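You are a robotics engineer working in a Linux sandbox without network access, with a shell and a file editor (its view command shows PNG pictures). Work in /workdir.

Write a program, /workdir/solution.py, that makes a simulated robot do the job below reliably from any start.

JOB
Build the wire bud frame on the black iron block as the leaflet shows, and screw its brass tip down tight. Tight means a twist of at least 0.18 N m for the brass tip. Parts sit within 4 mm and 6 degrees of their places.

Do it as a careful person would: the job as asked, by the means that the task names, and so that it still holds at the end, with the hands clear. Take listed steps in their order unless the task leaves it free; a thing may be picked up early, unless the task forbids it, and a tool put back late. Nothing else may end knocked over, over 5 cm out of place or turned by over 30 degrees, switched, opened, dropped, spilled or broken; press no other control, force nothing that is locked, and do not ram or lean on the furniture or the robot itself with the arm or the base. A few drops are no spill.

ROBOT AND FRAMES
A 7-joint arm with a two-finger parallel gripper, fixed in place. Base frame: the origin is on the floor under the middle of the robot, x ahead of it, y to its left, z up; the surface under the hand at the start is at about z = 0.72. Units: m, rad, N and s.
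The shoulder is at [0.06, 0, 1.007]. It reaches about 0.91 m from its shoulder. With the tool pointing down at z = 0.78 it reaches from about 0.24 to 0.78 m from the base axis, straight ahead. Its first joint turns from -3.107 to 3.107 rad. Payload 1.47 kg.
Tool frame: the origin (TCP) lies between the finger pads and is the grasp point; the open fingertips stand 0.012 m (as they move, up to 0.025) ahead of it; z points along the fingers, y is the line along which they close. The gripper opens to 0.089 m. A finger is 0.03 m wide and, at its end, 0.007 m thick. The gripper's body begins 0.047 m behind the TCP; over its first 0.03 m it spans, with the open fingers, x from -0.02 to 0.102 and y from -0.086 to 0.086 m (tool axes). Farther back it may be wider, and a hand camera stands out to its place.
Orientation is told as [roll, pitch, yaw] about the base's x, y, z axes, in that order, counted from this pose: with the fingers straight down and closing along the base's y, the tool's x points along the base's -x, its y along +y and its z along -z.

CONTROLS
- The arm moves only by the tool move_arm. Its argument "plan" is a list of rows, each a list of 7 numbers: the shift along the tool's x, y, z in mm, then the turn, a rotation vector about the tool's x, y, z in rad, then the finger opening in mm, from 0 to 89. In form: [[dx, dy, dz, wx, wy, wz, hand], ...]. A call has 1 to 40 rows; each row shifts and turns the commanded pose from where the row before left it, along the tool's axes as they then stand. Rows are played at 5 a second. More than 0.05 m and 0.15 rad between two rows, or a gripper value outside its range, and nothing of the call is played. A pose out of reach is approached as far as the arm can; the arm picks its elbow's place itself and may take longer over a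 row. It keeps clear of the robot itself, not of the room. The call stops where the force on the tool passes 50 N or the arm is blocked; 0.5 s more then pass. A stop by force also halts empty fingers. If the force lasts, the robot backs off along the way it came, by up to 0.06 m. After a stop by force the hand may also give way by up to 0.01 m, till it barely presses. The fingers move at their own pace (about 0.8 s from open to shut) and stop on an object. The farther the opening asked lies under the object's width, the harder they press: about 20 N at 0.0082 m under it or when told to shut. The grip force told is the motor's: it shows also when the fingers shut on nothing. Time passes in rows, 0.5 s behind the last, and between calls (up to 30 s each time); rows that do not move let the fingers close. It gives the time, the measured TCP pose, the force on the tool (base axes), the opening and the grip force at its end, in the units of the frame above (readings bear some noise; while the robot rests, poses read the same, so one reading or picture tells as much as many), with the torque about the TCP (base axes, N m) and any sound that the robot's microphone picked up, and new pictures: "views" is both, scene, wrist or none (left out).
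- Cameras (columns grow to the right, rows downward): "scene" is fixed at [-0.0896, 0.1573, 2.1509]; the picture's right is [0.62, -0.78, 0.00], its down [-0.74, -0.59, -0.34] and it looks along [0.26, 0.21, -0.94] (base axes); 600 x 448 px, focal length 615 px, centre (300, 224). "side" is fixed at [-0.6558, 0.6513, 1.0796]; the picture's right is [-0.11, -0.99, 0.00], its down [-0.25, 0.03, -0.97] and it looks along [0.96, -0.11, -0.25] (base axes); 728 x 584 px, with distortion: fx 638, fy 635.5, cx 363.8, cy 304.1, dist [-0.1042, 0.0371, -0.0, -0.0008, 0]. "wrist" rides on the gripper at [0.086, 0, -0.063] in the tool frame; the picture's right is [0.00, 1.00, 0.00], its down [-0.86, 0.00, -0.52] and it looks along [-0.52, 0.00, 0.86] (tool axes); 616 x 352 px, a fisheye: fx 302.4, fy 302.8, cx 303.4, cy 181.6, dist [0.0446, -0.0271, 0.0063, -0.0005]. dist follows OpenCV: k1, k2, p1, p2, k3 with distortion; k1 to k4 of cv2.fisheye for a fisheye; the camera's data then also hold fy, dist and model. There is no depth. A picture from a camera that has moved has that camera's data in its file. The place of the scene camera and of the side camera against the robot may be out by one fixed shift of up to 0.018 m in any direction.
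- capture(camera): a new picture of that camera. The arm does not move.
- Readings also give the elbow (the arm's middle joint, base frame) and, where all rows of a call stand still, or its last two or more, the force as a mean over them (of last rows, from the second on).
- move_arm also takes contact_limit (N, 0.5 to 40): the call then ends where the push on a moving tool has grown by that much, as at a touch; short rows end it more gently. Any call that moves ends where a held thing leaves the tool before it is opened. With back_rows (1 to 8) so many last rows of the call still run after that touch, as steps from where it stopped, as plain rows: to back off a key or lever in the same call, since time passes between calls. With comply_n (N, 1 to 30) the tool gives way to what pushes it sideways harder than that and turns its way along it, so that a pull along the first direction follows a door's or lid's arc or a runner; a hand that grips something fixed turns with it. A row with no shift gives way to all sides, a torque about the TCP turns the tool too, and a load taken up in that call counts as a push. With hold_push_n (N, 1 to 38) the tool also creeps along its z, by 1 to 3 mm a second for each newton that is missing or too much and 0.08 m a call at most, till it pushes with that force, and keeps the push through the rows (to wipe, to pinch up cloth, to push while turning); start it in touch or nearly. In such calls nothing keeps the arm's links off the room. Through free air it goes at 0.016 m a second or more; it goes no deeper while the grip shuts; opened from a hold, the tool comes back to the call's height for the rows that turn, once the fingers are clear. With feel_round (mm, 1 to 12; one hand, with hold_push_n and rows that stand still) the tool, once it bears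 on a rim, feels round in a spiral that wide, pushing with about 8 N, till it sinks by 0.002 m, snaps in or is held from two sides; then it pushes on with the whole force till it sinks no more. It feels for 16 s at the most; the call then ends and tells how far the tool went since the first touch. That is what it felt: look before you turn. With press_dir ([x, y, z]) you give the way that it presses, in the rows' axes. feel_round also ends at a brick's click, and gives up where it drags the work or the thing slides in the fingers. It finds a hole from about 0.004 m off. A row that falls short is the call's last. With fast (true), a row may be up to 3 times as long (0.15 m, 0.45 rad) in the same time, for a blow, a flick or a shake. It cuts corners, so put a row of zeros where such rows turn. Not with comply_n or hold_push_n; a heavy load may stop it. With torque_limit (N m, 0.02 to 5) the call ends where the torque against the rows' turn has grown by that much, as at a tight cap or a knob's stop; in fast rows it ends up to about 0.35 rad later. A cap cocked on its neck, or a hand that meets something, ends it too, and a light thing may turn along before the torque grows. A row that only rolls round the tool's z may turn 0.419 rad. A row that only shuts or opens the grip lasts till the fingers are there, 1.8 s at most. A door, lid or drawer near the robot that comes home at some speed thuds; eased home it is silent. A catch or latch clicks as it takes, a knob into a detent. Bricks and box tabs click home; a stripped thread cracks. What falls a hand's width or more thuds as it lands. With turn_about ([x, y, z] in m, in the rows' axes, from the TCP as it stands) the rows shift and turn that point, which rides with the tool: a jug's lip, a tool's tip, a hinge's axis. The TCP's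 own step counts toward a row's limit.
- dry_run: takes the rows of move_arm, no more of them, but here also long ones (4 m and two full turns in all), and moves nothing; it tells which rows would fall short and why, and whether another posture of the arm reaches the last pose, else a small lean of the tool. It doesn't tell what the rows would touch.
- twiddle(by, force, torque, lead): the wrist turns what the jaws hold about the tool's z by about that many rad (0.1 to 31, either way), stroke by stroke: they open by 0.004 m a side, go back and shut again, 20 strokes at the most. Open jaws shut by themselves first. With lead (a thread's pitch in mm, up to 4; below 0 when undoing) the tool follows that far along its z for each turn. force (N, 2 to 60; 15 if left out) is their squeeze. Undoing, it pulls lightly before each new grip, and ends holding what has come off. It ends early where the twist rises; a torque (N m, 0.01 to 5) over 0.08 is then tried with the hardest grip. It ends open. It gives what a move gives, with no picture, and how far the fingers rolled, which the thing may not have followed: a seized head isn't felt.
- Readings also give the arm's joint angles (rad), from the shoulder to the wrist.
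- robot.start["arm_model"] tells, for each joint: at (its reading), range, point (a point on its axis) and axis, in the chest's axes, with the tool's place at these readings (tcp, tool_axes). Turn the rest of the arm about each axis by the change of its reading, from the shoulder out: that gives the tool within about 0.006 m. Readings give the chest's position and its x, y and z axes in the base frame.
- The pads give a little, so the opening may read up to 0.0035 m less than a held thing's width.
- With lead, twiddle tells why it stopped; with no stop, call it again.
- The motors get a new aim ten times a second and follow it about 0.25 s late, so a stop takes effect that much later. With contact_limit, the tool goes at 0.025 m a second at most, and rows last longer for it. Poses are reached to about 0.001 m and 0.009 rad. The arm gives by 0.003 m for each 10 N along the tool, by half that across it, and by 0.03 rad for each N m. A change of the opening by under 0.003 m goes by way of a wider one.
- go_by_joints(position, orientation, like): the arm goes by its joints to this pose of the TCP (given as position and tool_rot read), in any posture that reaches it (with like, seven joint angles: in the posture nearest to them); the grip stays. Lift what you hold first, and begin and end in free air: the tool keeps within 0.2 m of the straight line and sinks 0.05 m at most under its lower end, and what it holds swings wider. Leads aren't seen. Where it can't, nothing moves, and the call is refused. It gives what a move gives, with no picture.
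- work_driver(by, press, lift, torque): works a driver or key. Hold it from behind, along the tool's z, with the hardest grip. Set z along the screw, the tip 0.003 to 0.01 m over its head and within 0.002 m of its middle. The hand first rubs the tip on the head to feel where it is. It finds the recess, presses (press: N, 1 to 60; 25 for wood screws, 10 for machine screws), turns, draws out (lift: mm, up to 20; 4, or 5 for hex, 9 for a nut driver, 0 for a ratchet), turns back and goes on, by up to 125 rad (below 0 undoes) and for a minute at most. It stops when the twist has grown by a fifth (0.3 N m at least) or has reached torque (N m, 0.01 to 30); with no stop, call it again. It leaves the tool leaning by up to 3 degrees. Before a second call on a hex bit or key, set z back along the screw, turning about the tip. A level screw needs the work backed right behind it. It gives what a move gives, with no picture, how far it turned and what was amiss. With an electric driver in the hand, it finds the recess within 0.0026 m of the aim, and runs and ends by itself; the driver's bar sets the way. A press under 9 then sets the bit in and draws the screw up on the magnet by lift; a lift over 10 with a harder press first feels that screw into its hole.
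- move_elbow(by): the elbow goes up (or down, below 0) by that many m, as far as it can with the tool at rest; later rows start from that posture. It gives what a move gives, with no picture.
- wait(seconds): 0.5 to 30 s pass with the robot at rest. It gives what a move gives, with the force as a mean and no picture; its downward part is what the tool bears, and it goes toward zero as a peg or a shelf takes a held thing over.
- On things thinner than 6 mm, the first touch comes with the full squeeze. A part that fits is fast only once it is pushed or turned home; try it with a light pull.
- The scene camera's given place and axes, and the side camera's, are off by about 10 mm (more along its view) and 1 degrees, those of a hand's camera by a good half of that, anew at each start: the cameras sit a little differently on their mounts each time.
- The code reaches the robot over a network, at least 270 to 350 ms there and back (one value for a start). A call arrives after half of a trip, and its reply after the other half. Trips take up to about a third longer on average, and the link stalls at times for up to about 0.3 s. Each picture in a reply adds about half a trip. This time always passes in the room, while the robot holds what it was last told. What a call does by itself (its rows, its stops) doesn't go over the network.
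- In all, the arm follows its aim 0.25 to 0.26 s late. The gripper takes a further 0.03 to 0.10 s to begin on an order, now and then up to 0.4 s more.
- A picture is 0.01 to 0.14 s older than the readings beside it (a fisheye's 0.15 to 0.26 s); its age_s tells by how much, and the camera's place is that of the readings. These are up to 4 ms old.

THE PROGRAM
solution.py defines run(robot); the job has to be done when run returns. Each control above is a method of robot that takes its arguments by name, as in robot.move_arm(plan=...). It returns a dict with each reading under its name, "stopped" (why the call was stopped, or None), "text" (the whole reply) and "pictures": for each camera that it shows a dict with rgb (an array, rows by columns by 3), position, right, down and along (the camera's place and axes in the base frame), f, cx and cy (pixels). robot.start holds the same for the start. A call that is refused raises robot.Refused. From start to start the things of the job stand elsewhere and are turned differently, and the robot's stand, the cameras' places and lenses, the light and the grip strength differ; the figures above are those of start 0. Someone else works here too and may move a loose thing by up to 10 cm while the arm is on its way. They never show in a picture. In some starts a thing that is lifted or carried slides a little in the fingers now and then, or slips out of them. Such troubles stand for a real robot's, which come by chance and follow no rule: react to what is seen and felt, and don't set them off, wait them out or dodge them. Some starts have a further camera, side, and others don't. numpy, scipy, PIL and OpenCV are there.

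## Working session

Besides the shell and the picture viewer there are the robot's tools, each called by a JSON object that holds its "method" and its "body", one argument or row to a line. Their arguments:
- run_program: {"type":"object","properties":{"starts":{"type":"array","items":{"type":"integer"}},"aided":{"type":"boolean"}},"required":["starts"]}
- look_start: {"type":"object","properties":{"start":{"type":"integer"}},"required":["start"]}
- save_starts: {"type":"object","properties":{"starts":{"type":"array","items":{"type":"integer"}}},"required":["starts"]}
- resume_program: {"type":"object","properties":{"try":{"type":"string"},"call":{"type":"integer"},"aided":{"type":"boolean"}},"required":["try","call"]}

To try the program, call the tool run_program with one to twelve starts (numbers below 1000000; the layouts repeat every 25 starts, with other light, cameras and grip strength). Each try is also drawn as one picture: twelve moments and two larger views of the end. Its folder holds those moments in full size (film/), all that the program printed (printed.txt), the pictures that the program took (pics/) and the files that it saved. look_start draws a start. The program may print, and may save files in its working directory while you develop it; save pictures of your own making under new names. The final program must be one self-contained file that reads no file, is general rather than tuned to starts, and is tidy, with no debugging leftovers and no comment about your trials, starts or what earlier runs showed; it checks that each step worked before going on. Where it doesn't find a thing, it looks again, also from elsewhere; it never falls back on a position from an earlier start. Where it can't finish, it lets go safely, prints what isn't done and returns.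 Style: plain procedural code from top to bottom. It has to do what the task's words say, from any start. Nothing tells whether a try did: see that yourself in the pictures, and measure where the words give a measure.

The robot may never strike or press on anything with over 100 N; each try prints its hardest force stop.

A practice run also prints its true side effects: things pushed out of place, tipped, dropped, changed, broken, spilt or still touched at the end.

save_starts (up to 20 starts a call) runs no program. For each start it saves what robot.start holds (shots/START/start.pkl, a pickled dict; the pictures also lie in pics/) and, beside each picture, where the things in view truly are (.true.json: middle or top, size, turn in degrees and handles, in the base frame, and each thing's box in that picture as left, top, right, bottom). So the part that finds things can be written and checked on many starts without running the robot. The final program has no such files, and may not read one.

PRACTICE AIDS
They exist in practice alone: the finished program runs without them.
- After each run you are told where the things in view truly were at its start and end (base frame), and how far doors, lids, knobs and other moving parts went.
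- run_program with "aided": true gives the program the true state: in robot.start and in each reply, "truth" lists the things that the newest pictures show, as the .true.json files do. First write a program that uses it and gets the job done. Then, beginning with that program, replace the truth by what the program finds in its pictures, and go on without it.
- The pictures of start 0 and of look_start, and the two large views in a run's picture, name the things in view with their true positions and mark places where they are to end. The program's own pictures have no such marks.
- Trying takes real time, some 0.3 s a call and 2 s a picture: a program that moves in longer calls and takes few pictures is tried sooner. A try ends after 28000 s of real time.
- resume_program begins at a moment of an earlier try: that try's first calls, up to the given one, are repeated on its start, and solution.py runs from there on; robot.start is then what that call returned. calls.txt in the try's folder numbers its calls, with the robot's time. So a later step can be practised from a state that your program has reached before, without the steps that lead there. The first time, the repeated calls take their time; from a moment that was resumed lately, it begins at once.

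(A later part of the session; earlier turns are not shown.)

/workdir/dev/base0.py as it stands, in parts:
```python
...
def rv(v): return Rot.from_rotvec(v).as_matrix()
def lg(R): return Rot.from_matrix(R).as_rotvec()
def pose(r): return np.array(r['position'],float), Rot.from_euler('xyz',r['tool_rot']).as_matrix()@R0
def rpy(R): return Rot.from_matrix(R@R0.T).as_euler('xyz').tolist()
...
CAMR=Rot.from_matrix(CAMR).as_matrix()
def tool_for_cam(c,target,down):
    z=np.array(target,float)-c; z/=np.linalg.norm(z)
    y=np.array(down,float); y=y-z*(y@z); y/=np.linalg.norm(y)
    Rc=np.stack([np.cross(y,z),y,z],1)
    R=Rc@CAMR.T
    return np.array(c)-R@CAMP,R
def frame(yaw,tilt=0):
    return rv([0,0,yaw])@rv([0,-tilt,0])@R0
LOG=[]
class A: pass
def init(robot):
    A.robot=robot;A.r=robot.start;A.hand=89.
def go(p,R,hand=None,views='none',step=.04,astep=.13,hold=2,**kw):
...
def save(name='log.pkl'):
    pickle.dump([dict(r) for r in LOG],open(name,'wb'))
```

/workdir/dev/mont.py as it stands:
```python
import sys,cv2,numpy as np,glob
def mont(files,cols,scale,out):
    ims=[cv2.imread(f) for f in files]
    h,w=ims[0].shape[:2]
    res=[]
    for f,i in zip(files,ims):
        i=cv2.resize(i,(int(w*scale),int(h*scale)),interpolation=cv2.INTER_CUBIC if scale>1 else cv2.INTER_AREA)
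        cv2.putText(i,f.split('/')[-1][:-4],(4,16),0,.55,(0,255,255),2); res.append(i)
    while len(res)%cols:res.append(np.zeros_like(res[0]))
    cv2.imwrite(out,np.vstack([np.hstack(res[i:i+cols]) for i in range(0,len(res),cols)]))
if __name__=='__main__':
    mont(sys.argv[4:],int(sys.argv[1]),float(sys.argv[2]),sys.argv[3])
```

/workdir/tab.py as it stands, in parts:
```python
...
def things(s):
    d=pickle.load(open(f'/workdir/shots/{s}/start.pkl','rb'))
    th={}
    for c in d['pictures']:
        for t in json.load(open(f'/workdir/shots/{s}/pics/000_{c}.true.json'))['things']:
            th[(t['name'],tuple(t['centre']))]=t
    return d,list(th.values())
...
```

View /workdir/v/a.png

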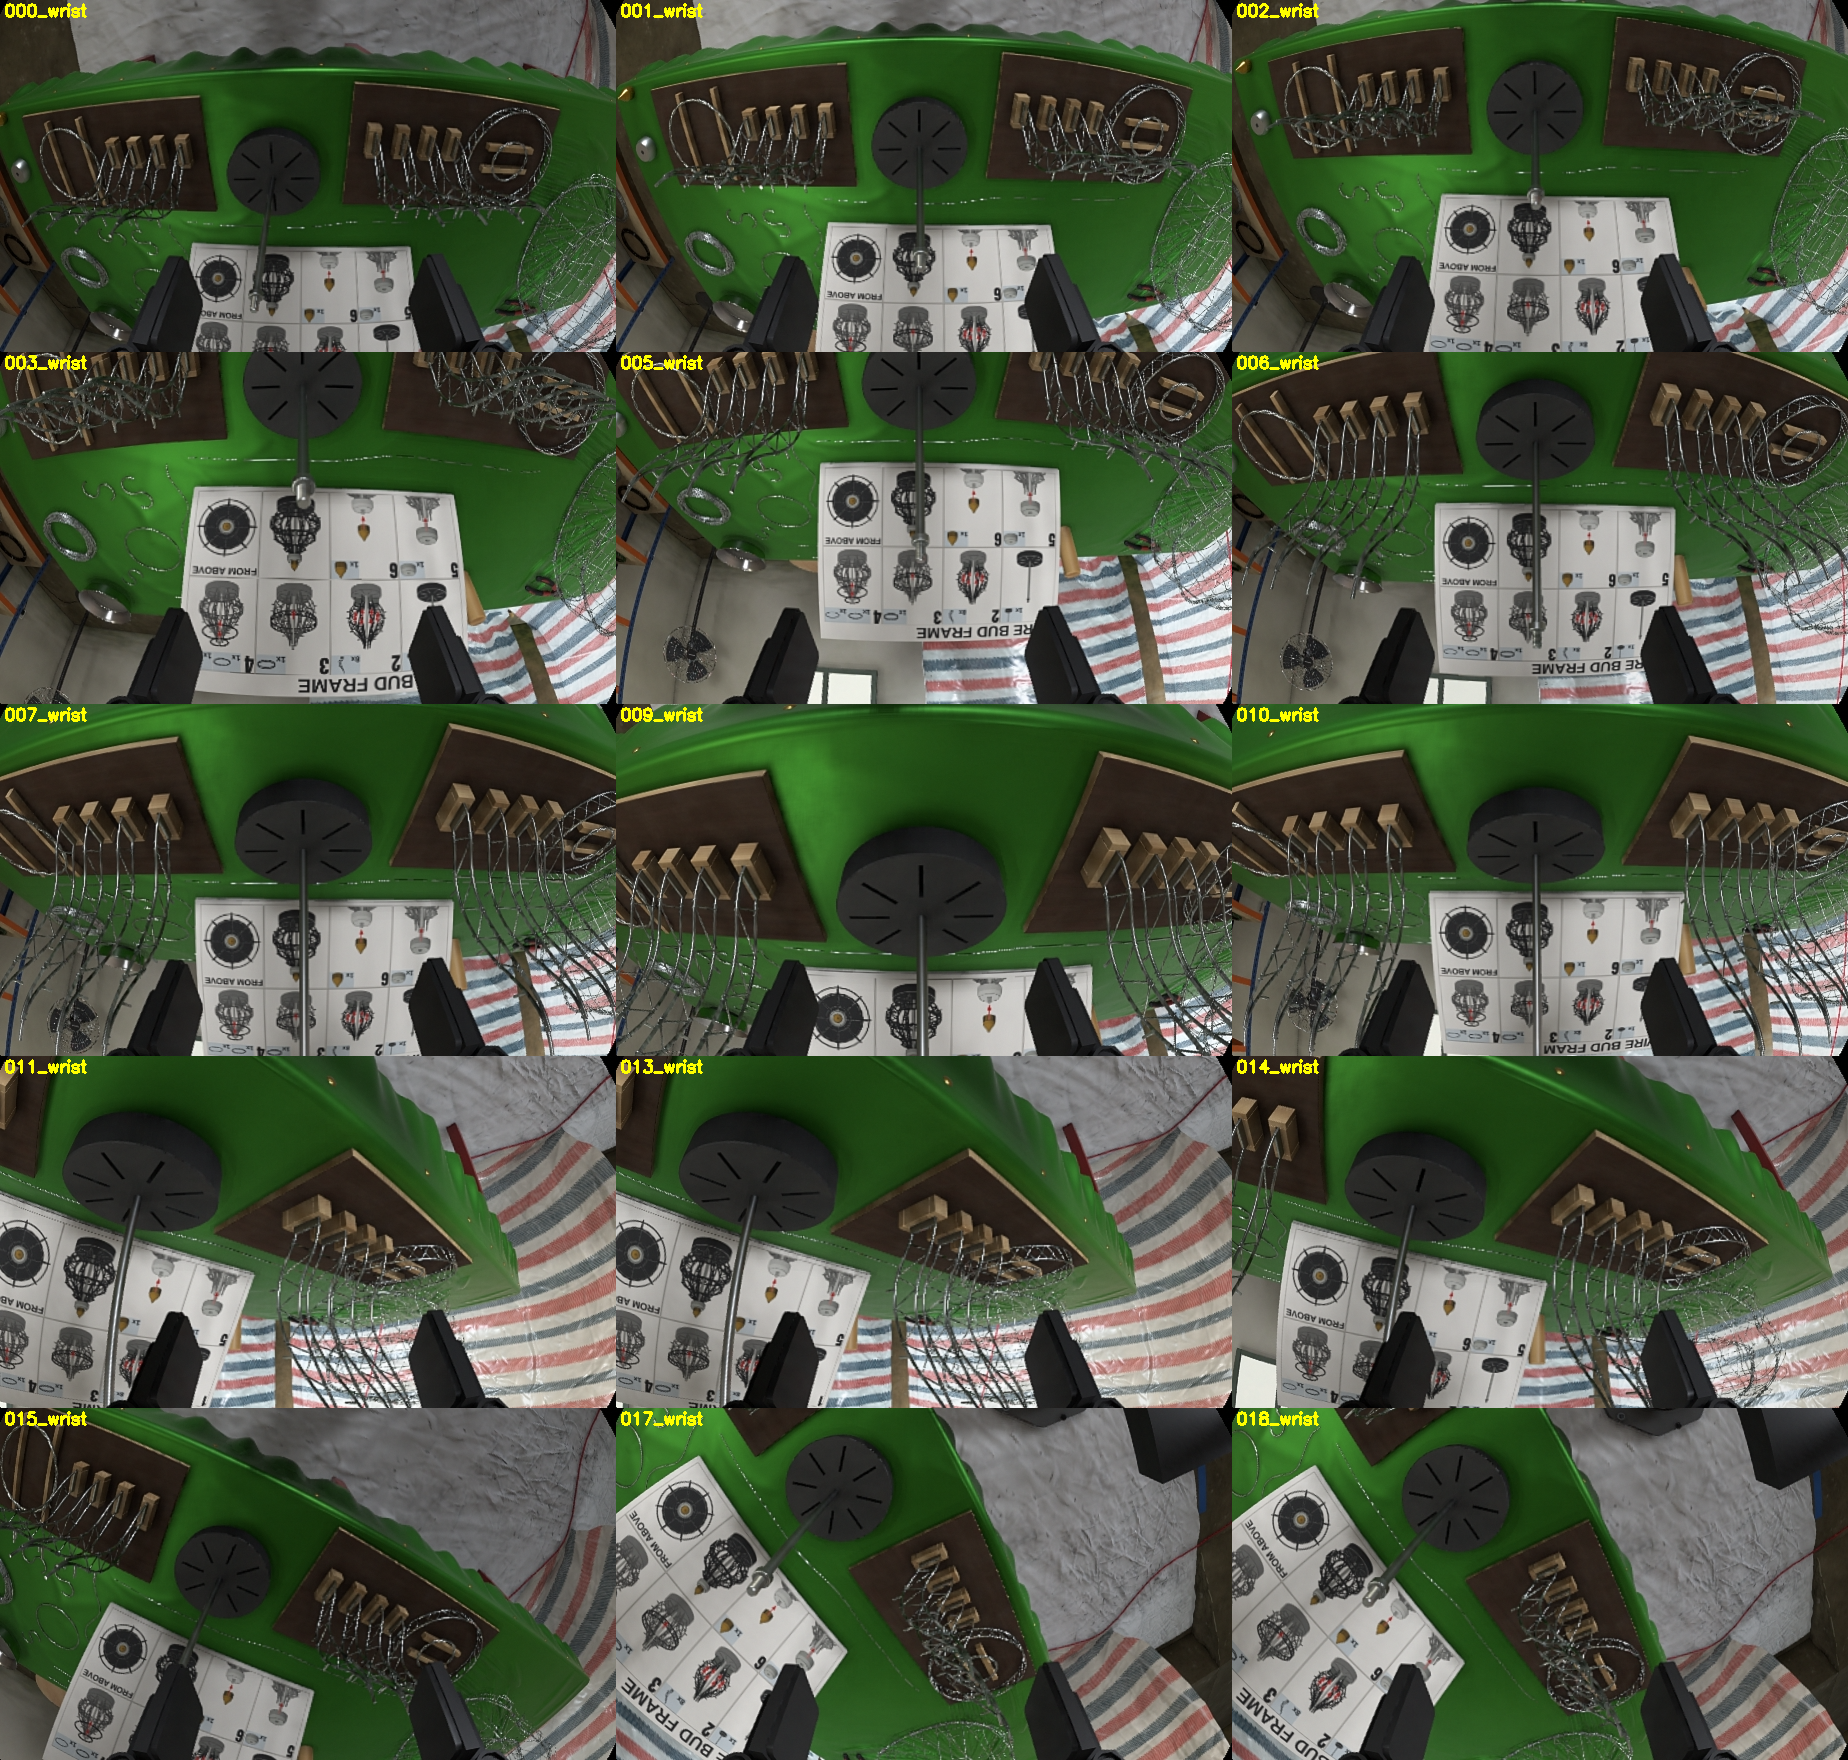

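View /workdir/runs/003_start4/film.png

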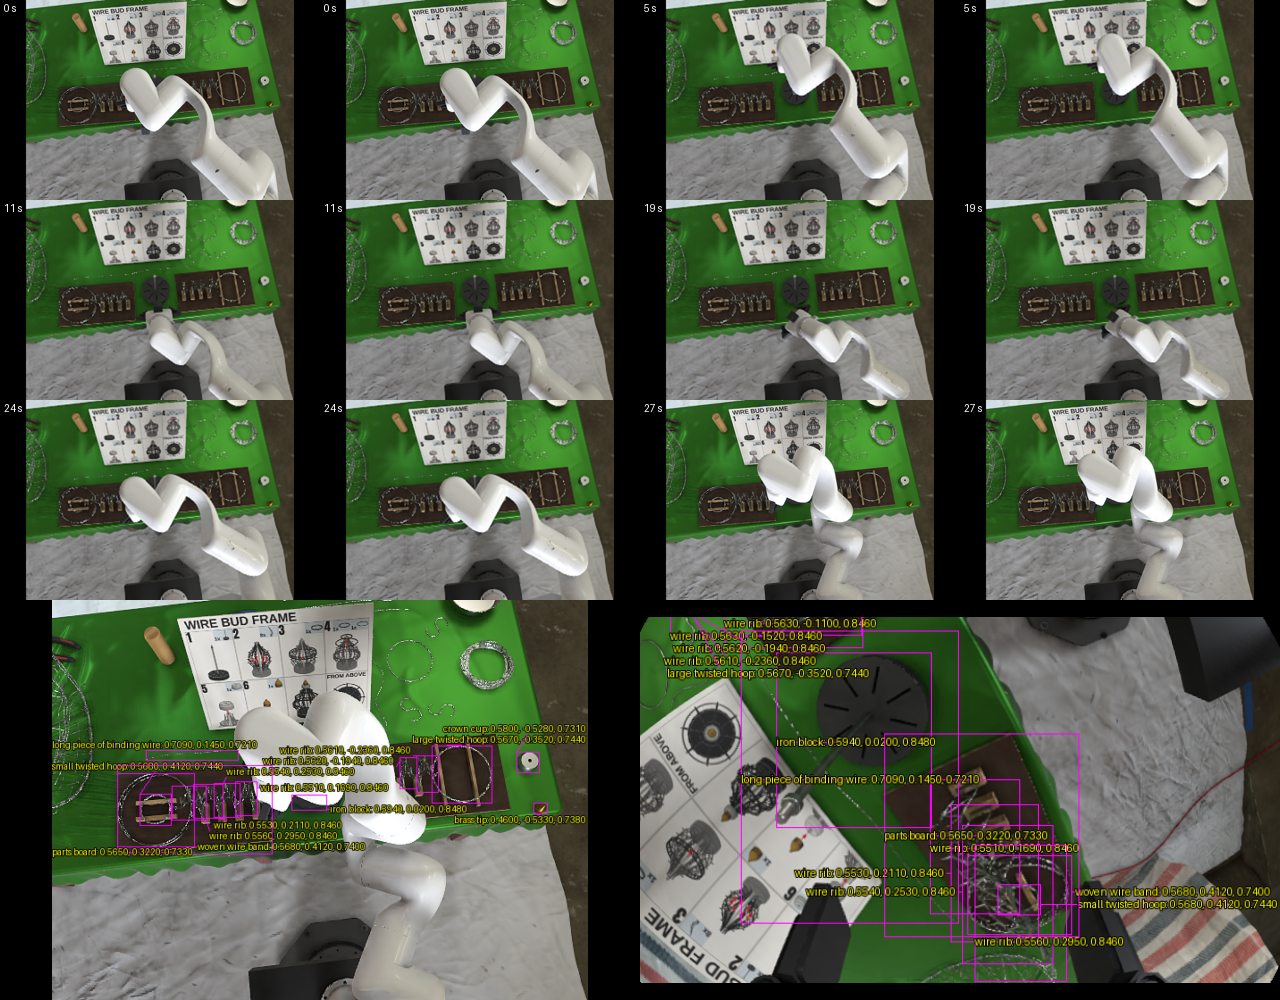

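```bash
cd /workdir; cat > dev/camu.py <<'E'
import numpy as np,cv2,json,pickle
def project(cam,P):
    P=np.asarray(P,float)
    R=np.stack([cam['right'],cam['down'],cam['along']],1)
    X=(P-np.asarray(cam['position']))@R
    fx=cam['f'];fy=cam.get('fy',fx)
    if cam.get('model')=='fisheye':
        r=np.hypot(X[...,0],X[...,1])+1e-12;t=np.arctan2(r,X[...,2]);k=cam['dist']
        td=t*(1+k[0]*t**2+k[1]*t**4+k[2]*t**6+k[3]*t**8)
        x=X[...,0]/r*td;y=X[...,1]/r*td
    else:
        x=X[...,0]/X[...,2];y=X[...,1]/X[...,2]
        if 'dist' in cam:
            k=cam['dist'];r2=x*x+y*y;g=1+k[0]*r2+k[1]*r2**2+k[4]*r2**3
            x,y=x*g+2*k[2]*x*y+k[3]*(r2+2*x*x),y*g+k[2]*(r2+2*y*y)+2*k[3]*x*y
    return np.stack([fx*x+cam['cx'],fy*y+cam['cy']],-1)
def rect(cam,o,u,v,ur,vr,res):
    U,V=np.meshgrid(np.arange(ur[0],ur[1],res),np.arange(vr[1],vr[0],-res))
    P=np.asarray(o)+U[...,None]*np.asarray(u)+V[...,None]*np.asarray(v)
    m=project(cam,P).astype(np.float32)
    return cv2.remap(np.ascontiguousarray(cam['rgb'][...,::-1]),m[...,0],m[...,1],cv2.INTER_CUBIC)
def grid(im,ur,vr,res,step=.01,col=(0,255,255)):
    im=im.copy();o=im.copy()
    for u in np.arange(np.ceil(ur[0]/step)*step,ur[1],step):
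        x=int(round((u-ur[0])/res));cv2.line(o,(x,0),(x,im.shape[0]),col,1)
    for v in np.arange(np.ceil(vr[0]/step)*step,vr[1],step):
        y=int(round((vr[1]-v)/res));cv2.line(o,(0,y),(im.shape[1],y),col,1)
    im=cv2.addWeighted(im,.78,o,.22,0)
    for u in np.arange(np.ceil(ur[0]/step/2)*step*2,ur[1],step*2):
        x=int(round((u-ur[0])/res));cv2.putText(im,f'{u*1000:.0f}',(x-8,12),0,.4,col,1)
    for v in np.arange(np.ceil(vr[0]/step)*step,vr[1],step):
        y=int(round((vr[1]-v)/res));cv2.putText(im,f'{v*1000:.0f}',(0,y+4),0,.4,col,1)
    return im
def loadpic(f):
    c=json.load(open(f[:-4]+'.json'));c={k:(np.array(v) if isinstance(v,list) else v) for k,v in c.items()}
    c['rgb']=cv2.imread(f)[...,::-1];return c
E
python3 - <<'E'
import sys;sys.path.insert(0,'dev')
from camu import *
from tab import things
import numpy as np
L=[]
for s in range(40):
    d,T=things(s);c=d['pictures']['side']
    for t in T:
        if t['name']=='wire rib':
            a=np.radians(t['yaw']);n=np.array([-np.sin(a),np.cos(a),0]);v=np.array(t['centre'])-c['position']
            L.append((abs(v@n)/np.linalg.norm(v)**2,s,t['centre'],a,np.linalg.norm(v)))
L.sort(key=lambda x:-x[0]);seen=set();ims=[]
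for q,s,cn,a,dist in L:
    if s in seen:continue
    seen.add(s);d,T=things(s)
    print(s,q,dist)
    ur=(-.07,.07);vr=(.71,.98)
    ims.append(grid(rect(d['pictures']['side'],[cn[0],cn[1],0],[np.cos(a),np.sin(a),0],[0,0,1],ur,vr,.0003),ur,vr,.0003))
    if len(ims)==4:break
cv2.imwrite('v/a.png',np.hstack(ims))
E
```

```text
8 1.0710193016704508 0.7971990654786295
9 1.0092304161054333 0.7473919052277727
18 0.991121251649799 0.8266833553422979
27 0.9664291930267648 0.759108035789373
```

View /workdir/v/a.png

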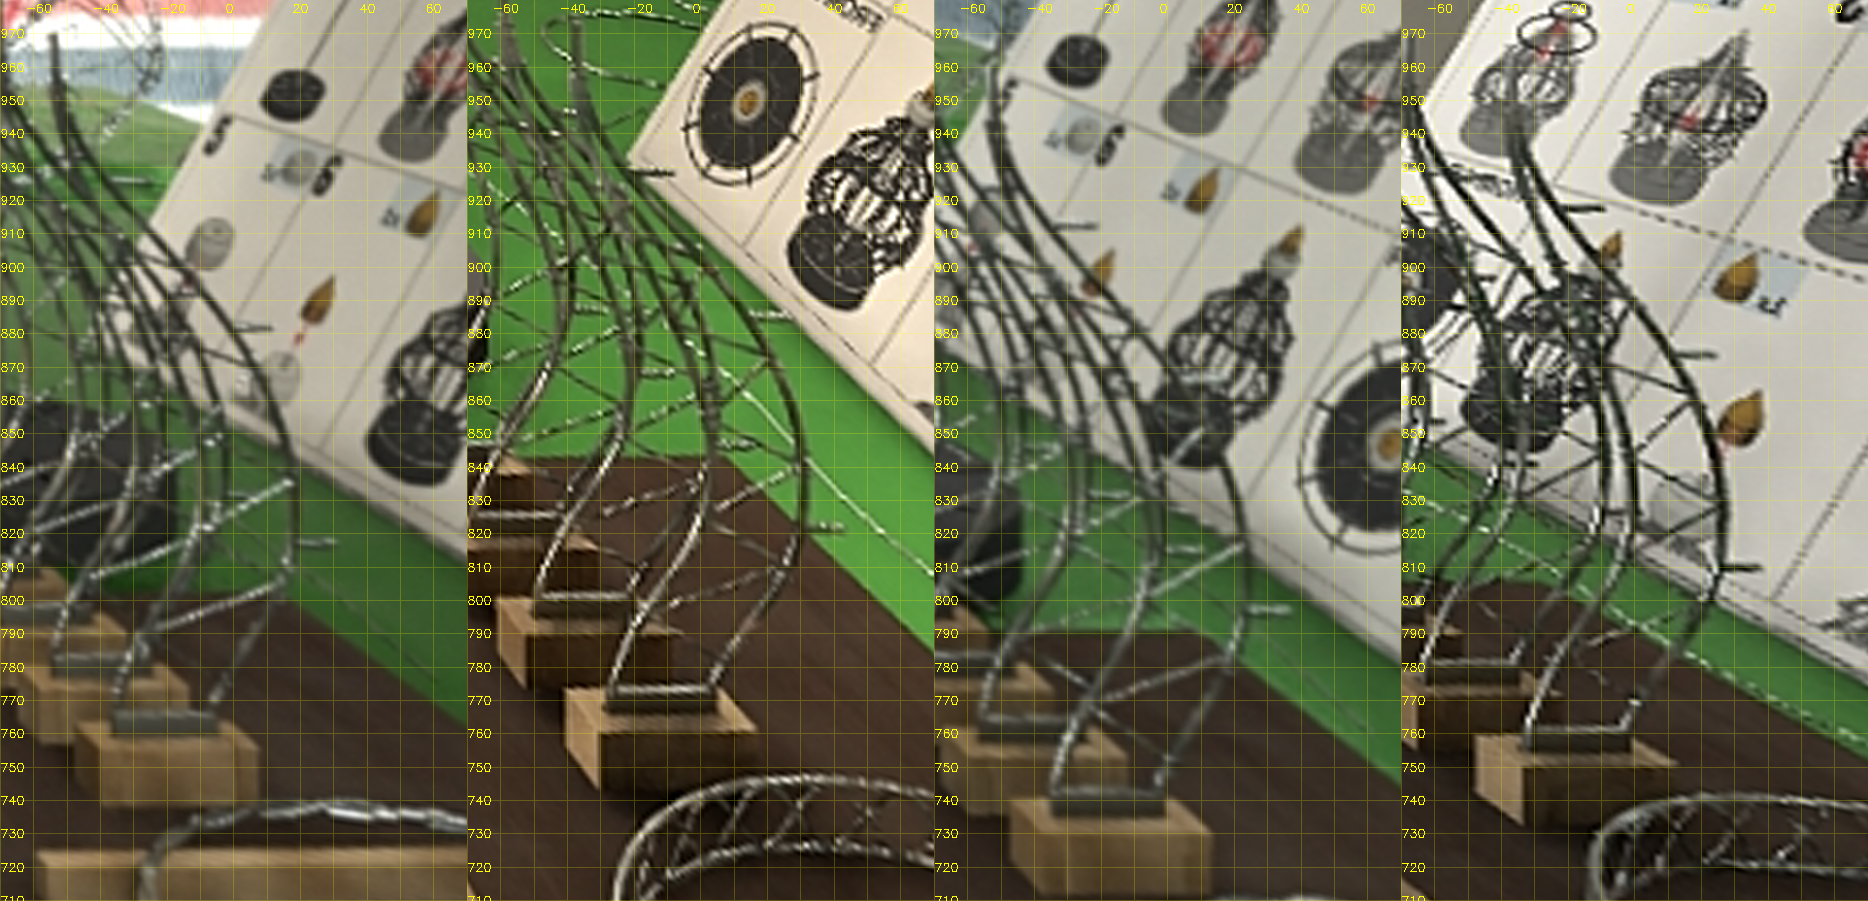

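```bash
cd /workdir; cat >> dev/base0.py <<'E'
def fk(q,m):
    R=np.eye(3);t=np.zeros(3);pts=[];axs=[]
    for i in range(7):
        a=np.array(m['axis'][i]);a=a/np.linalg.norm(a);p=np.array(m['point'][i])+[0,0,1.007]
        pts.append(R@p+t);axs.append(R@a)
        Q=rv(a*(q[i]-m['at'][i]));t=t+R@(p-Q@p);R=R@Q
    return R@(np.array(m['tcp'])+[0,0,1.007])+t,R@np.array(m['tool_axes']).T,np.array(pts),np.array(axs)
def ik(p,R,m,q0=None):
    best=None
    lo,hi=np.array(m['range']).T
    az=np.arctan2(p[1],p[0]-.06)
    for j7 in (-2,0,2):
        q=np.array([az,0,0,1.8,0,1.2,j7]) if q0 is None else np.array(q0,float)
        for it in range(100):
            P,Q,pts,axs=fk(q,m)
            e=np.r_[p-P,lg(R@Q.T)*.3]
            J=np.vstack([np.cross(axs,P-pts).T,axs.T*.3])
            Ji=J.T@np.linalg.inv(J@J.T+1e-4*np.eye(6))
            d=Ji@e+(np.eye(7)-Ji@J)@np.array([0,0,-.3*q[2],0,0,0,0])*(it<70)
            q=np.clip(q+d*min(1,.3/np.abs(d).max()),lo+.05,hi-.05)
        c=np.linalg.norm(e)+1e-4*abs(q[6])
        if best is None or c<best[0]:best=(c,q)
    return best[1],best[0]
def gj(p,R):
    q,c=ik(np.array(p,float),R,A.robot.start['arm_model'] if not hasattr(A,'m') else A.m)
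    print('ik',np.round(q,2),c)
    try:
        A.r=A.robot.go_by_joints(position=[float(x) for x in p],orientation=rpy(R),like=q.tolist())
    except A.robot.Refused as e:
        print('refused',e);return
    P,Q=pose(A.r)
    print('gj err',np.round((P-p)*1000,1),np.round(lg(R.T@Q),4),A.r['stopped'],A.r['joint angles'],A.r['time_s'])
def snap(cam='wrist'):
    r=A.robot.capture(camera=cam);LOG.append(r);return r
def raw(rows,**kw):
    A.r=A.robot.move_arm(plan=[[float(x) for x in r] for r in rows],**kw);r=A.r
    print('raw',np.round(np.sum(np.array(rows)[:,:6],0),4),r['position'],r['tool_rot'],r['wrist_force'],r.get('mean force'),r['ft_torque'],r['finger_gap'],r['grasp_force'],r['stopped'],r['time_s'])
    return r
E
cat > dev/e2.py <<'E'
def run(robot):
    init(robot)
    gj([.5,.02,1.1],frame(np.pi-.3))
    print(A.r['text'])
    z=[0,0,0,0,0,0,89]
    for i in range(2): raw([z,z])
    for i in range(4): raw([[.3,0,0,0,0,0,89],z])
    for i in range(4): raw([[-.3,0,0,0,0,0,89],z])
    for i in range(4): raw([[0,.3,0,0,0,0,89],z])
    for i in range(4): raw([[0,-.3,0,0,0,0,89],z])
    for i in range(5): raw([[0,0,0,.002,0,0,89],z])
    for i in range(5): raw([[0,0,0,-.002,0,0,89],z])
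    r=snap();print(r['text'],r.keys())
    go([.68,.02,1.02],frame(np.pi-.3,-.5),views='wrist')
    go([.68,.10,1.02],frame(np.pi-.3,-.5),views='wrist')
    go([.55,.4,1.1],frame(np.pi-.3),views='wrist')
    p,R=tool_for_cam(np.array([.556,.48,.90]),[.556,.295,.85],[0,0,1])
    print(p,R)
    gj(p+[0,0.05,.15],R)
    go(p,R,views='wrist')
    p,R=tool_for_cam(np.array([.50,.46,.85]),[.556,.295,.84],[0,0,1]);go(p,R,views='wrist')
    p,R=tool_for_cam(np.array([.50,.44,.92]),[.53,.295,.92],[0,0,1]);go(p,R,views='wrist')
    p,R=tool_for_cam(np.array([.48,.46,.84]),[.55,.295,.77],[0,0,1]);go(p,R,views='wrist')
    save()
E
cat dev/base0.py dev/e2.py > solution.py
```

```text
(no output)
```

{"method": "run_program", "body": {
  "starts": [4],
  "aided": true
}}

```text
start 4: the program ran to its end; ended at 53 s after 38 calls; force stops 0; side effects: none; picture: runs/004_start4/film.png
truly, at the start (base frame, m): iron block middle [0.594, 0.02, 0.848], turned -90.0 degrees; wire rib middle [0.551, 0.169, 0.846], turned -2.0 degrees; wire rib middle [0.553, 0.211, 0.846], turned -2.0 degrees; wire rib middle [0.554, 0.253, 0.846], turned -2.0 degrees; wire rib middle [0.556, 0.295, 0.846], turned -2.0 degrees; wire rib middle [0.563, -0.11, 0.846], turned -1.0 degrees; wire rib middle [0.563, -0.152, 0.846], turned -1.0 degrees; wire rib middle [0.562, -0.194, 0.846], turned -1.0 degrees; wire rib middle [0.561, -0.236, 0.846], turned -1.0 degrees; woven wire band middle [0.568, 0.412, 0.74], turned -92.0 degrees; large twisted hoop middle [0.567, -0.352, 0.744], turned -91.0 degrees; small twisted hoop middle [0.568, 0.412, 0.744], turned -92.0 degrees; crown cup middle [0.58, -0.528, 0.731], turned -71.0 degrees; brass tip middle [0.46, -0.533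, 0.738], turned 49.0 degrees; long piece of binding wire middle [0.709, 0.145, 0.721]; parts board middle [0.565, 0.322, 0.733], turned -92.0 degrees
truly, at the end (base frame, m): iron block middle [0.594, 0.02, 0.848], turned -90.0 degrees; wire rib middle [0.551, 0.169, 0.846], turned -2.0 degrees; wire rib middle [0.553, 0.211, 0.846], turned -2.0 degrees; wire rib middle [0.554, 0.253, 0.846], turned -2.0 degrees; wire rib middle [0.556, 0.295, 0.846], turned -2.0 degrees; wire rib middle [0.563, -0.11, 0.846], turned -1.0 degrees; wire rib middle [0.563, -0.152, 0.846], turned -1.0 degrees; wire rib middle [0.562, -0.194, 0.846], turned -1.0 degrees; wire rib middle [0.561, -0.236, 0.846], turned -1.0 degrees; woven wire band middle [0.568, 0.412, 0.74], turned -92.0 degrees; large twisted hoop middle [0.567, -0.352, 0.744], turned -91.0 degrees; small twisted hoop middle [0.568, 0.412, 0.744], turned -92.0 degrees; crown cup middle [0.58, -0.528, 0.731], turned -71.0 degrees; brass tip middle [0.46, -0.533, 0.738], turned 49.0 degrees; parts board middle [0.565, 0.322, 0.733], turned -92.0 degrees; long piece of binding wire middle [0.709, 0.145, 0.721]
truly, parts that move: long hooked wire end tip turns from 0 (shut) to 178 (open) degrees: 0 at the start, 0 to 0 on the way, 0 at the end; long hooked wire end middle turns from 0 (shut) to 178 (open) degrees: 0 at the start, 0 to 0 on the way, 0 at the end
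01, -0.02, -0.01] 0.0888 0.0 None 31.7
raw [0.    0.    0.    0.002 0.    0.   ] [0.5005, 0.0198, 1.1005] [-0.009, 0.0, 2.841] [0.3, 0.1, 0.2] None [0.0, 0.01, 0.01] 0.0888 0.0 None 33.0
raw [ 0.     0.     0.    -0.002  0.     0.   ] [0.5005, 0.0198, 1.1004] [-0.009, 0.0, 2.841] [0.1, -0.5, 0.9] None [-0.02, -0.01, 0.04] 0.0888 0.1 None 34.2
raw [ 0.     0.     0.    -0.002  0.     0.   ] [0.5005, 0.0198, 1.1004] [-0.009, 0.0, 2.841] [-0.3, 0.2, -0.5] None [0.03, -0.02, -0.01] 0.0888 0.0 None 35.4
raw [ 0.     0.     0.    -0.002  0.     0.   ] [0.5005, 0.0198, 1.1004] [-0.009, 0.0, 2.841] [-0.3, -0.3, -0.5] None [-0.02, -0.01, 0.0] 0.0888 0.1 None 36.7
raw [ 0.     0.     0.    -0.002  0.     0.   ] [0.5005, 0.0199, 1.1005] [0.0, 0.002, 2.841] [0.3, -0.7, 0.5] None [0.01, 0.04, 0.01] 0.0888 0.0 None 37.9
raw [ 0.     0.     0.    -0.002  0.     0.   ] [0.5005, 0.0199, 1.1005] [0.0, 0.002, 2.841] [1.0, -0.5, -1.1] None [-0.01, 0.01, 0.02] 0.0888 0.1 None 39.2
taken dict_keys(['stopped', 'text', 'taken', 'truth', 'pictures'])
go [0.68 0.02 1.02] err [-0.3  0.1  0.7] [ 0.0007 -0.001  -0.0012] stop None F [-0.9, -0.5, 0.2] gap 0.0888 q [0.091, 0.166, -0.017, 1.861, -0.281, 0.665, 0.555] t 41.9
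go [0.68 0.1  1.02] err [-0.6 -0.3  0.2] [ 0.0007 -0.001  -0.0012] stop None F [-0.2, -0.5, 0.0] gap 0.0888 q [0.201, 0.208, 0.023, 1.794, -0.37, 0.731, 0.745] t 43.7
go [0.55 0.4  1.1 ] err [ 3.5 -4.9 -1.2] [0.002  0.014  0.0016] stop None F [-0.5, 0.4, 0.9] gap 0.0888 q [0.639, 0.867, 0.195, 0.365, -0.169, 1.906, 1.011] t 46.6
[0.556      0.37408419 0.91458393] [[ 0.          1.          0.        ]
 [ 0.72242197  0.         -0.69145246]
 [-0.69145246  0.         -0.72242197]]
ik [ 1.11  0.99 -0.66  0.6  -0.06  2.08 -1.09] 0.1081655662079871
refused it found no way there; nothing moved
go [0.556  0.3741 0.9146] err [ -3.8  20.4 180.2] [0.6978 0.5247 1.7528] stop None F [-0.6, 0.7, 0.0] gap 0.0888 q [0.637, 0.874, 0.201, 0.363, -0.168, 1.915, 0.993] t 48.5
go [0.5324 0.3647 0.886 ] err [ 19.3  29.1 206.5] [1.0211 0.5352 1.9647] stop None F [1.1, -0.9, -0.2] gap 0.0888 q [0.639, 0.874, 0.199, 0.368, -0.173, 1.916, 0.976] t 49.7
go [0.5199 0.3436 0.9617] err [ 30.6  48.9 129.1] [1.0166 0.6131 1.8235] stop None F [-0.4, -0.3, -0.6] gap 0.0888 q [0.635, 0.864, 0.199, 0.391, -0.169, 1.915, 0.967] t 50.9
go [0.5217 0.3616 0.843 ] err [ 23.5  25.2 212.6] [0.6156 0.2896 1.832 ] stop None F [-0.5, 0.6, -0.8] gap 0.0888 q [0.66, 0.909, 0.15, 0.401, -0.168, 1.953, 0.663] t 52.5
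```

```bash
cd /workdir; cut -c1-150 runs/004_start4/printed.txt | head -48; python3 dev/mont.py 2 1.5 v/a.png $(ls runs/004_start4/pics/*wrist.png | sed -n 2,5p)
```

```text
ik [ 0.05 -0.12  0.    1.8  -0.    1.47  0.35] 3.454894751939139e-05
gj err [0.5 0.  0.1] [0.     0.     0.0016] None [0.073, -0.122, -0.026, 1.794, -0.003, 1.47, 0.349] 4.3
time_s: 4.3
position: [0.5005, 0.02, 1.1001]
tool_rot: [0.0, 0.0, 2.84]
wrist_force: [0.3, -0.8, 0.8]
ft_torque: [-0.04, 0.07, 0.01]
finger_gap: 0.0888
grasp_force: 0.1
joint angles: [0.073, -0.122, -0.026, 1.794, -0.003, 1.47, 0.349]
elbow: [0.0761, 0.0014, 1.3059]
chest position: [-0.0002, 0.0001, 1.007]
chest axes: [[1.0, 0.0, 0.0], [0.0, 1.0, 0.0], [0.0, 0.0, 1.0]]
raw [0 0 0 0 0 0] [0.5003, 0.0201, 1.1002] [0.0, 0.002, 2.841] [0.5, -1.3, 0.0] [-0.26, 0.07, 0.07] [-0.01, -0.01, -0.01] 0.0888 0.0 None 5.6
raw [0 0 0 0 0 0] [0.5003, 0.0201, 1.1001] [0.0, 0.002, 2.841] [0.0, 0.4, -1.8] [0.06, -0.02, 0.17] [0.01, -0.01, 0.01] 0.0888 0.2 None 6.8
raw [0.3 0.  0.  0.  0.  0. ] [0.5003, 0.0201, 1.1001] [0.0, 0.002, 2.841] [0.8, 0.6, 0.0] None [0.01, 0.02, -0.02] 0.0888 0.1 None 8.1
raw [0.3 0.  0.  0.  0.  0. ] [0.5003, 0.0201, 1.1001] [0.0, 0.002, 2.841] [-0.3, -0.5, -1.2] None [-0.03, -0.01, -0.02] 0.0888 0.0 None 9.3
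raw [0.3 0.  0.  0.  0.  0. ] [0.5013, 0.0197, 1.1003] [0.0, 0.002, 2.841] [0.1, -0.4, 0.7] None [0.0, -0.01, 0.0] 0.0888 0.1 None 10.6
raw [0.3 0.  0.  0.  0.  0. ] [0.5013, 0.0197, 1.1003] [0.0, 0.002, 2.841] [0.2, -0.3, 1.3] None [0.01, 0.01, -0.02] 0.0888 0.0 None 11.8
raw [-0.3  0.   0.   0.   0.   0. ] [0.5013, 0.0197, 1.1003] [0.0, 0.002, 2.841] [0.0, -1.0, -0.4] None [0.01, -0.01, 0.06] 0.0888 0.0 None 13.1
raw [-0.3  0.   0.   0.   0.   0. ] [0.5003, 0.0199, 1.1005] [0.0, 0.002, 2.841] [0.6, 1.1, 0.7] None [-0.01, 0.0, 0.02] 0.0888 0.0 None 14.3
raw [-0.3  0.   0.   0.   0.   0. ] [0.5003, 0.0198, 1.1005] [0.0, 0.002, 2.841] [0.8, 0.3, -0.4] None [0.01, 0.03, -0.01] 0.0888 0.0 None 15.6
raw [-0.3  0.   0.   0.   0.   0. ] [0.4992, 0.0199, 1.1003] [0.0, 0.002, 2.841] [0.2, -0.8, -0.1] None [0.0, 0.0, -0.02] 0.0888 0.1 None 16.8
raw [0.  0.3 0.  0.  0.  0. ] [0.4993, 0.0199, 1.1003] [0.0, 0.002, 2.841] [-0.5, -0.5, 0.8] None [0.03, 0.03, -0.01] 0.0888 0.1 None 18.0
raw [0.  0.3 0.  0.  0.  0. ] [0.4992, 0.0199, 1.1003] [0.0, 0.002, 2.841] [0.4, 0.7, 0.4] None [-0.05, 0.0, 0.0] 0.0888 0.1 None 19.3
raw [0.  0.3 0.  0.  0.  0. ] [0.4992, 0.019, 1.1003] [0.0, 0.002, 2.841] [0.9, -0.5, -0.8] None [0.0, -0.01, 0.0] 0.0888 0.0 None 20.5
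raw [0.  0.3 0.  0.  0.  0. ] [0.4992, 0.0191, 1.1003] [0.0, 0.002, 2.841] [0.0, 0.6, 0.1] None [0.0, 0.02, -0.02] 0.0888 0.0 None 21.8
raw [ 0.  -0.3  0.   0.   0.   0. ] [0.4992, 0.0191, 1.1004] [0.0, 0.002, 2.841] [-0.8, -0.1, -0.8] None [0.01, -0.01, 0.01] 0.0888 0.0 None 23.0
raw [ 0.  -0.3  0.   0.   0.   0. ] [0.4994, 0.0203, 1.1003] [0.0, 0.002, 2.841] [0.6, -0.5, -0.2] None [-0.02, 0.02, 0.02] 0.0888 0.2 None 24.3
raw [ 0.  -0.3  0.   0.   0.   0. ] [0.4994, 0.0202, 1.1002] [0.0, 0.002, 2.841] [-1.3, -0.2, 0.3] None [0.0, 0.05, -0.03] 0.0888 0.0 None 25.5
raw [ 0.  -0.3  0.   0.   0.   0. ] [0.4994, 0.0202, 1.1002] [0.0, 0.002, 2.841] [0.0, -0.1, -0.2] None [0.02, 0.03, 0.05] 0.0888 0.0 None 26.7
raw [0.    0.    0.    0.002 0.    0.   ] [0.4994, 0.0202, 1.1002] [0.0, 0.002, 2.841] [-0.1, 0.0, -0.3] None [0.02, -0.01, 0.04] 0.0888 0.1 None 28.0
raw [0.    0.    0.    0.002 0.    0.   ] [0.4994, 0.0202, 1.1002] [0.0, 0.002, 2.841] [0.3, -0.3, -0.1] None [-0.01, -0.01, -0.05] 0.0888 0.1 None 29
raw [0.    0.    0.    0.002 0.    0.   ] [0.5005, 0.0198, 1.1004] [-0.009, 0.0, 2.841] [-0.5, -0.6, -0.2] None [-0.03, -0.04, 0.03] 0.0888 0.1 None 3
raw [0.    0.    0.    0.002 0.    0.   ] [0.5005, 0.0198, 1.1004] [-0.009, 0.0, 2.841] [0.5, -0.7, -0.2] None [0.01, -0.02, -0.01] 0.0888 0.0 None 31
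raw [0.    0.    0.    0.002 0.    0.   ] [0.5005, 0.0198, 1.1005] [-0.009, 0.0, 2.841] [0.3, 0.1, 0.2] None [0.0, 0.01, 0.01] 0.0888 0.0 None 33.0
raw [ 0.     0.     0.    -0.002  0.     0.   ] [0.5005, 0.0198, 1.1004] [-0.009, 0.0, 2.841] [0.1, -0.5, 0.9] None [-0.02, -0.01, 0.04] 0.0888 0.1 No
raw [ 0.     0.     0.    -0.002  0.     0.   ] [0.5005, 0.0198, 1.1004] [-0.009, 0.0, 2.841] [-0.3, 0.2, -0.5] None [0.03, -0.02, -0.01] 0.0888 0.0 N
raw [ 0.     0.     0.    -0.002  0.     0.   ] [0.5005, 0.0198, 1.1004] [-0.009, 0.0, 2.841] [-0.3, -0.3, -0.5] None [-0.02, -0.01, 0.0] 0.0888 0.1 N
raw [ 0.     0.     0.    -0.002  0.     0.   ] [0.5005, 0.0199, 1.1005] [0.0, 0.002, 2.841] [0.3, -0.7, 0.5] None [0.01, 0.04, 0.01] 0.0888 0.0 None 
raw [ 0.     0.     0.    -0.002  0.     0.   ] [0.5005, 0.0199, 1.1005] [0.0, 0.002, 2.841] [1.0, -0.5, -1.1] None [-0.01, 0.01, 0.02] 0.0888 0.1 Non
taken dict_keys(['stopped', 'text', 'taken', 'truth', 'pictures'])
go [0.68 0.02 1.02] err [-0.3  0.1  0.7] [ 0.0007 -0.001  -0.0012] stop None F [-0.9, -0.5, 0.2] gap 0.0888 q [0.091, 0.166, -0.017, 1.861, -0.281, 0.
go [0.68 0.1  1.02] err [-0.6 -0.3  0.2] [ 0.0007 -0.001  -0.0012] stop None F [-0.2, -0.5, 0.0] gap 0.0888 q [0.201, 0.208, 0.023, 1.794, -0.37, 0.73
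go [0.55 0.4  1.1 ] err [ 3.5 -4.9 -1.2] [0.002  0.014  0.0016] stop None F [-0.5, 0.4, 0.9] gap 0.0888 q [0.639, 0.867, 0.195, 0.365, -0.169, 1.906, 
[0.556      0.37408419 0.91458393] [[ 0.          1.          0.        ]
 [ 0.72242197  0.         -0.69145246]
 [-0.69145246  0.         -0.72242197]]
```

View /workdir/v/a.png

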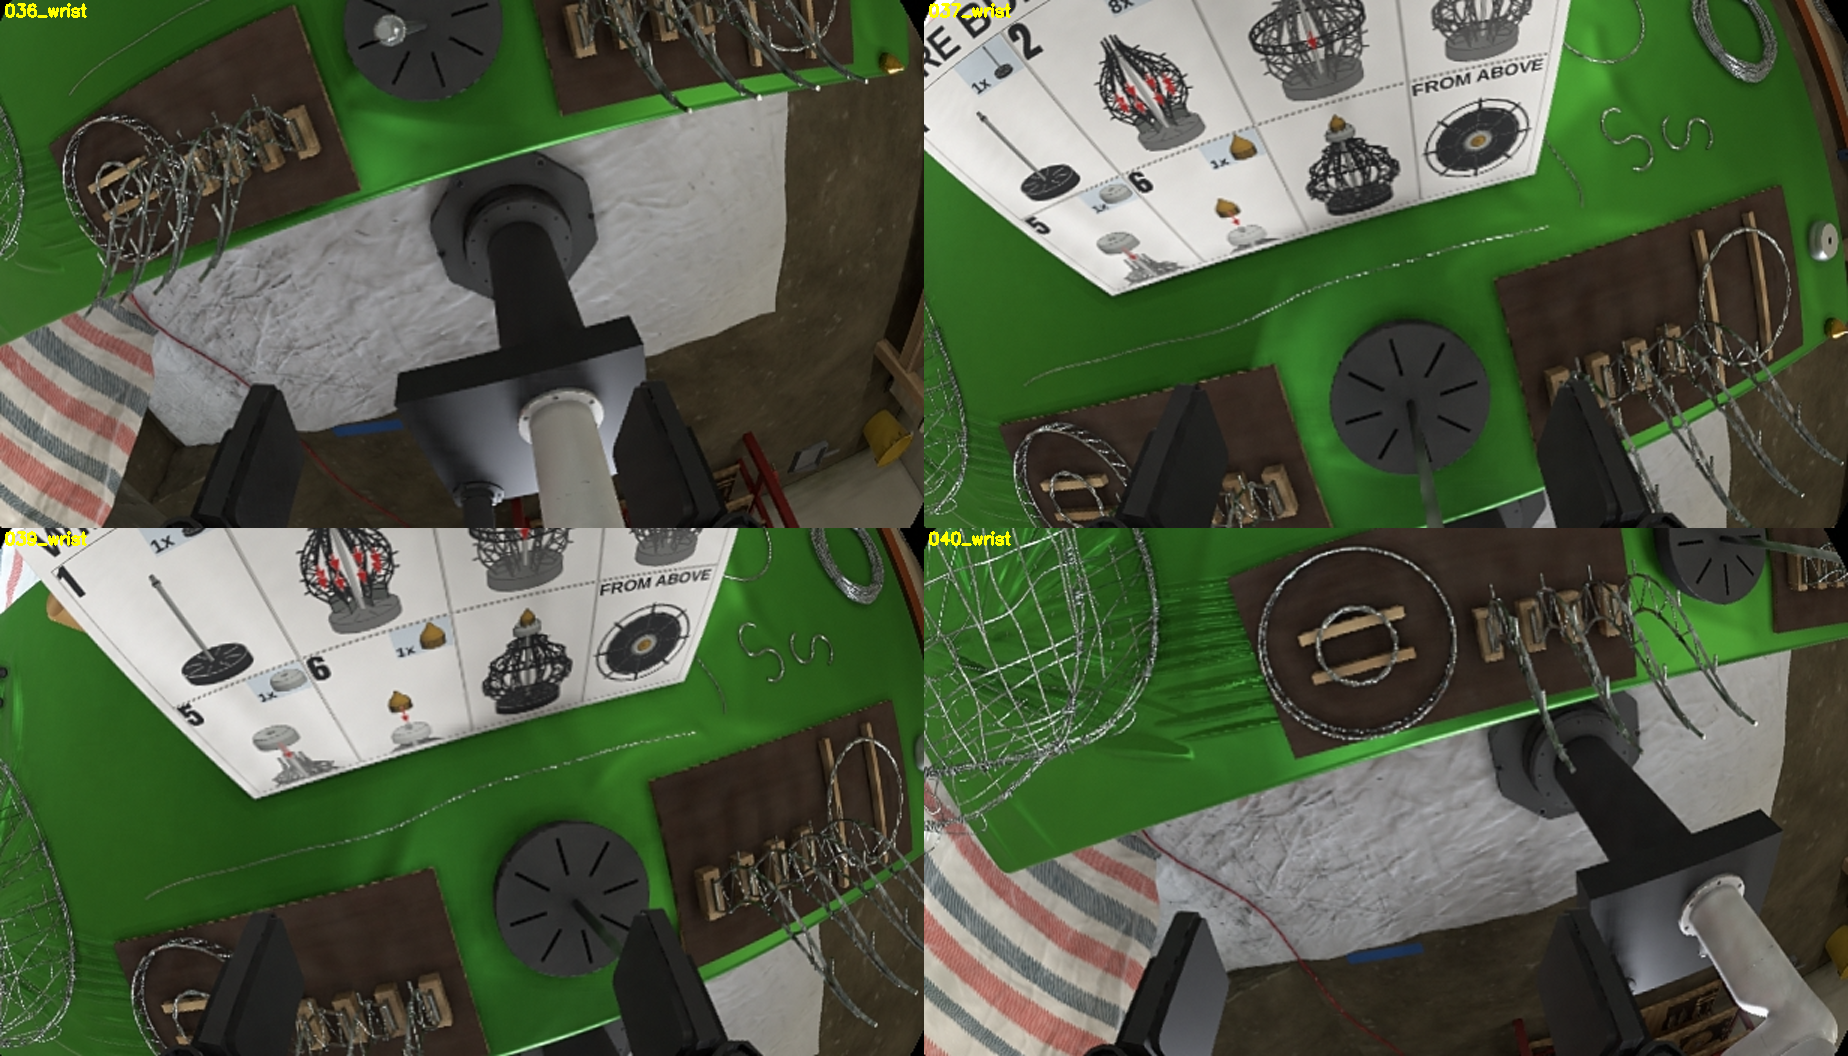

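```bash
cd /workdir; python3 - <<'E'
import sys;sys.path.insert(0,'dev')
from base0 import *
np.set_printoptions(precision=4,suppress=True,linewidth=200)
m=pickle.load(open('shots/4/start.pkl','rb'))['arm_model']
for f in ('003','004'):
  for r in pickle.load(open(f'runs/{f}_start4/log.pkl','rb')):
    if 'position' not in r or 'wrist' not in r['pictures']:continue
    p,R=pose(r);c=r['pictures']['wrist']
    Rc=np.stack([c['right'],c['down'],c['along']],1)
    Rc=Rot.from_matrix(Rc).as_matrix()
    P,Q,_,_=fk(r['joint angles'],m)
    print(R.T@(c['position']-p)*1000, lg(R.T@Rc@CAMR.T),'fk',(P-p)*1000,lg(R.T@Q), 'camfk',lg(Q.T@Rc@CAMR.T))
E
```

```text
[ 85.6986  -0.7714 -62.8   ] [-0.0008 -0.0011  0.0008] fk [0.3236 0.0538 0.3497] [-0.0018 -0.0019  0.0005] camfk [0.0011 0.0008 0.0002]
[ 85.2992  -0.4706 -62.9   ] [-0.0007 -0.0001  0.0005] fk [ 0.305 -0.636 -0.037] [-0.0006  0.0004  0.0001] camfk [-0.0001 -0.0006  0.0004]
[ 85.808   -0.5909 -62.7902] [ 0.0011 -0.0001  0.0011] fk [-0.1411 -0.2665 -0.2425] [0.0011 0.001  0.0005] camfk [-0.     -0.0011  0.0005]
[ 85.7892  -0.736  -62.6863] [-0.0009  0.0007  0.0005] fk [0.0641 0.2652 0.6267] [-0.001  -0.0002 -0.0011] camfk [0.0002 0.0009 0.0016]
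[ 85.9681  -0.6348 -62.822 ] [0.0006 0.0001 0.0009] fk [-0.3942  0.5159 -0.5615] [ 0.0013  0.0005 -0.0024] camfk [-0.0006 -0.0004  0.0033]
[ 85.6678  -0.7719 -62.4095] [ 0.     -0.0001  0.0009] fk [ 0.0011  0.13   -0.0967] [-0.0006 -0.0003 -0.0018] camfk [0.0006 0.0002 0.0027]
[ 85.4817  -0.6266 -63.077 ] [-0.0002  0.0001  0.0017] fk [-0.0491  0.5238  0.1975] [-0.0011  0.0006  0.0003] camfk [ 0.0008 -0.0005  0.0014]
[ 86.1338  -0.4942 -62.3439] [ 0.0013 -0.0015  0.0017] fk [0.0358 0.1385 0.0778] [ 0.0004 -0.0022  0.0008] camfk [0.0009 0.0008 0.0009]
[ 86.2266  -0.7797 -62.9709] [0.001  0.0003 0.0016] fk [-0.0928  0.005   0.204 ] [ 0.0001  0.0001 -0.0003] camfk [0.0009 0.0002 0.0019]
[ 86.226   -0.745  -62.9699] [0.0008 0.0004 0.001 ] fk [-0.1682 -0.1419 -0.1316] [0.0004 0.0019 0.0003] camfk [ 0.0004 -0.0014  0.0007]
[ 86.147   -0.4713 -63.069 ] [0.0012 0.0001 0.002 ] fk [-0.2287  0.3048 -0.2746] [ 0.0002  0.0006 -0.001 ] camfk [ 0.001  -0.0005  0.003 ]
[ 86.166   -0.6457 -63.0998] [ 0.0007 -0.0004  0.001 ] fk [ 0.2107 -0.3732 -0.0333] [0.0016 0.0002 0.0001] camfk [-0.0009 -0.0005  0.0009]
[ 86.3123  -1.034  -62.8815] [-0.0006 -0.0003  0.0012] fk [0.1035 0.2086 0.0714] [-0.      0.001  -0.0004] camfk [-0.0006 -0.0012  0.0016]
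[ 86.4496  -0.8487 -62.767 ] [-0.0005 -0.0009  0.0019] fk [0.1744 0.2498 0.0279] [-0.001  -0.0004 -0.0002] camfk [ 0.0005 -0.0005  0.0021]
[ 86.5158   0.3706 -62.5219] [0.0003 0.0007 0.0014] fk [-0.4646  0.243  -0.7192] [ 0.0005 -0.0009 -0.0005] camfk [-0.0002  0.0015  0.0019]
[ 86.6336   0.2751 -62.7994] [0.0002 0.0006 0.0011] fk [-0.0798  0.8639  0.0057] [ 0.0019  0.0005 -0.0015] camfk [-0.0017  0.0001  0.0026]
[ 87.0672   0.5044 -62.9884] [-0.0001  0.0004  0.0018] fk [-0.0386 -0.2278 -0.0004] [-0.0002 -0.0002  0.0007] camfk [0.     0.0006 0.0011]
[ 86.582    0.4105 -62.9257] [-0.0002 -0.0006  0.0017] fk [-0.4189  0.0739 -0.2621] [-0.0015 -0.0007 -0.0002] camfk [0.0013 0.0001 0.0019]
[ 86.7544   0.3577 -62.6423] [ 0.0008 -0.0007  0.001 ] fk [-0.0238  0.1023  0.1061] [ 0.0008  0.0002 -0.    ] camfk [ 0.     -0.0008  0.001 ]
[ 86.5729   0.5827 -62.85  ] [-0.0004  0.0003  0.0014] fk [-0.2906 -0.1413 -0.2631] [-0.0009 -0.0011 -0.0008] camfk [0.0005 0.0014 0.0022]
[ 86.2798   0.5345 -62.8153] [0.0004 0.0001 0.0024] fk [-0.0444  0.2049  0.3974] [0.0008 0.0024 0.0014] camfk [-0.0003 -0.0022  0.0009]
```

```bash
cd /workdir; python3 - <<'E'
import sys;sys.path.insert(0,'dev')
from base0 import *
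from camu import *
L=[r['pictures']['wrist'] for f in ('003','004') for r in pickle.load(open(f'runs/{f}_start4/log.pkl','rb')) if 'wrist' in r['pictures']]
ims=[]
for i in (0,1,2,4,5,6,7,8,10,11,15,16):
    ur=(-.08,.08);vr=(-.08,.08)
    im=rect(L[i],[.594,.02,.755],[1,0,0],[0,1,0],ur,vr,.00035)
    im=np.clip(im*2.,0,255).astype(np.uint8)
    ims.append(grid(im,ur,vr,.00035))
cv2.imwrite('v/a.png',np.vstack([np.hstack(ims[i*4:i*4+4]) for i in range(3)]))
E
```

```text
(no output)
```

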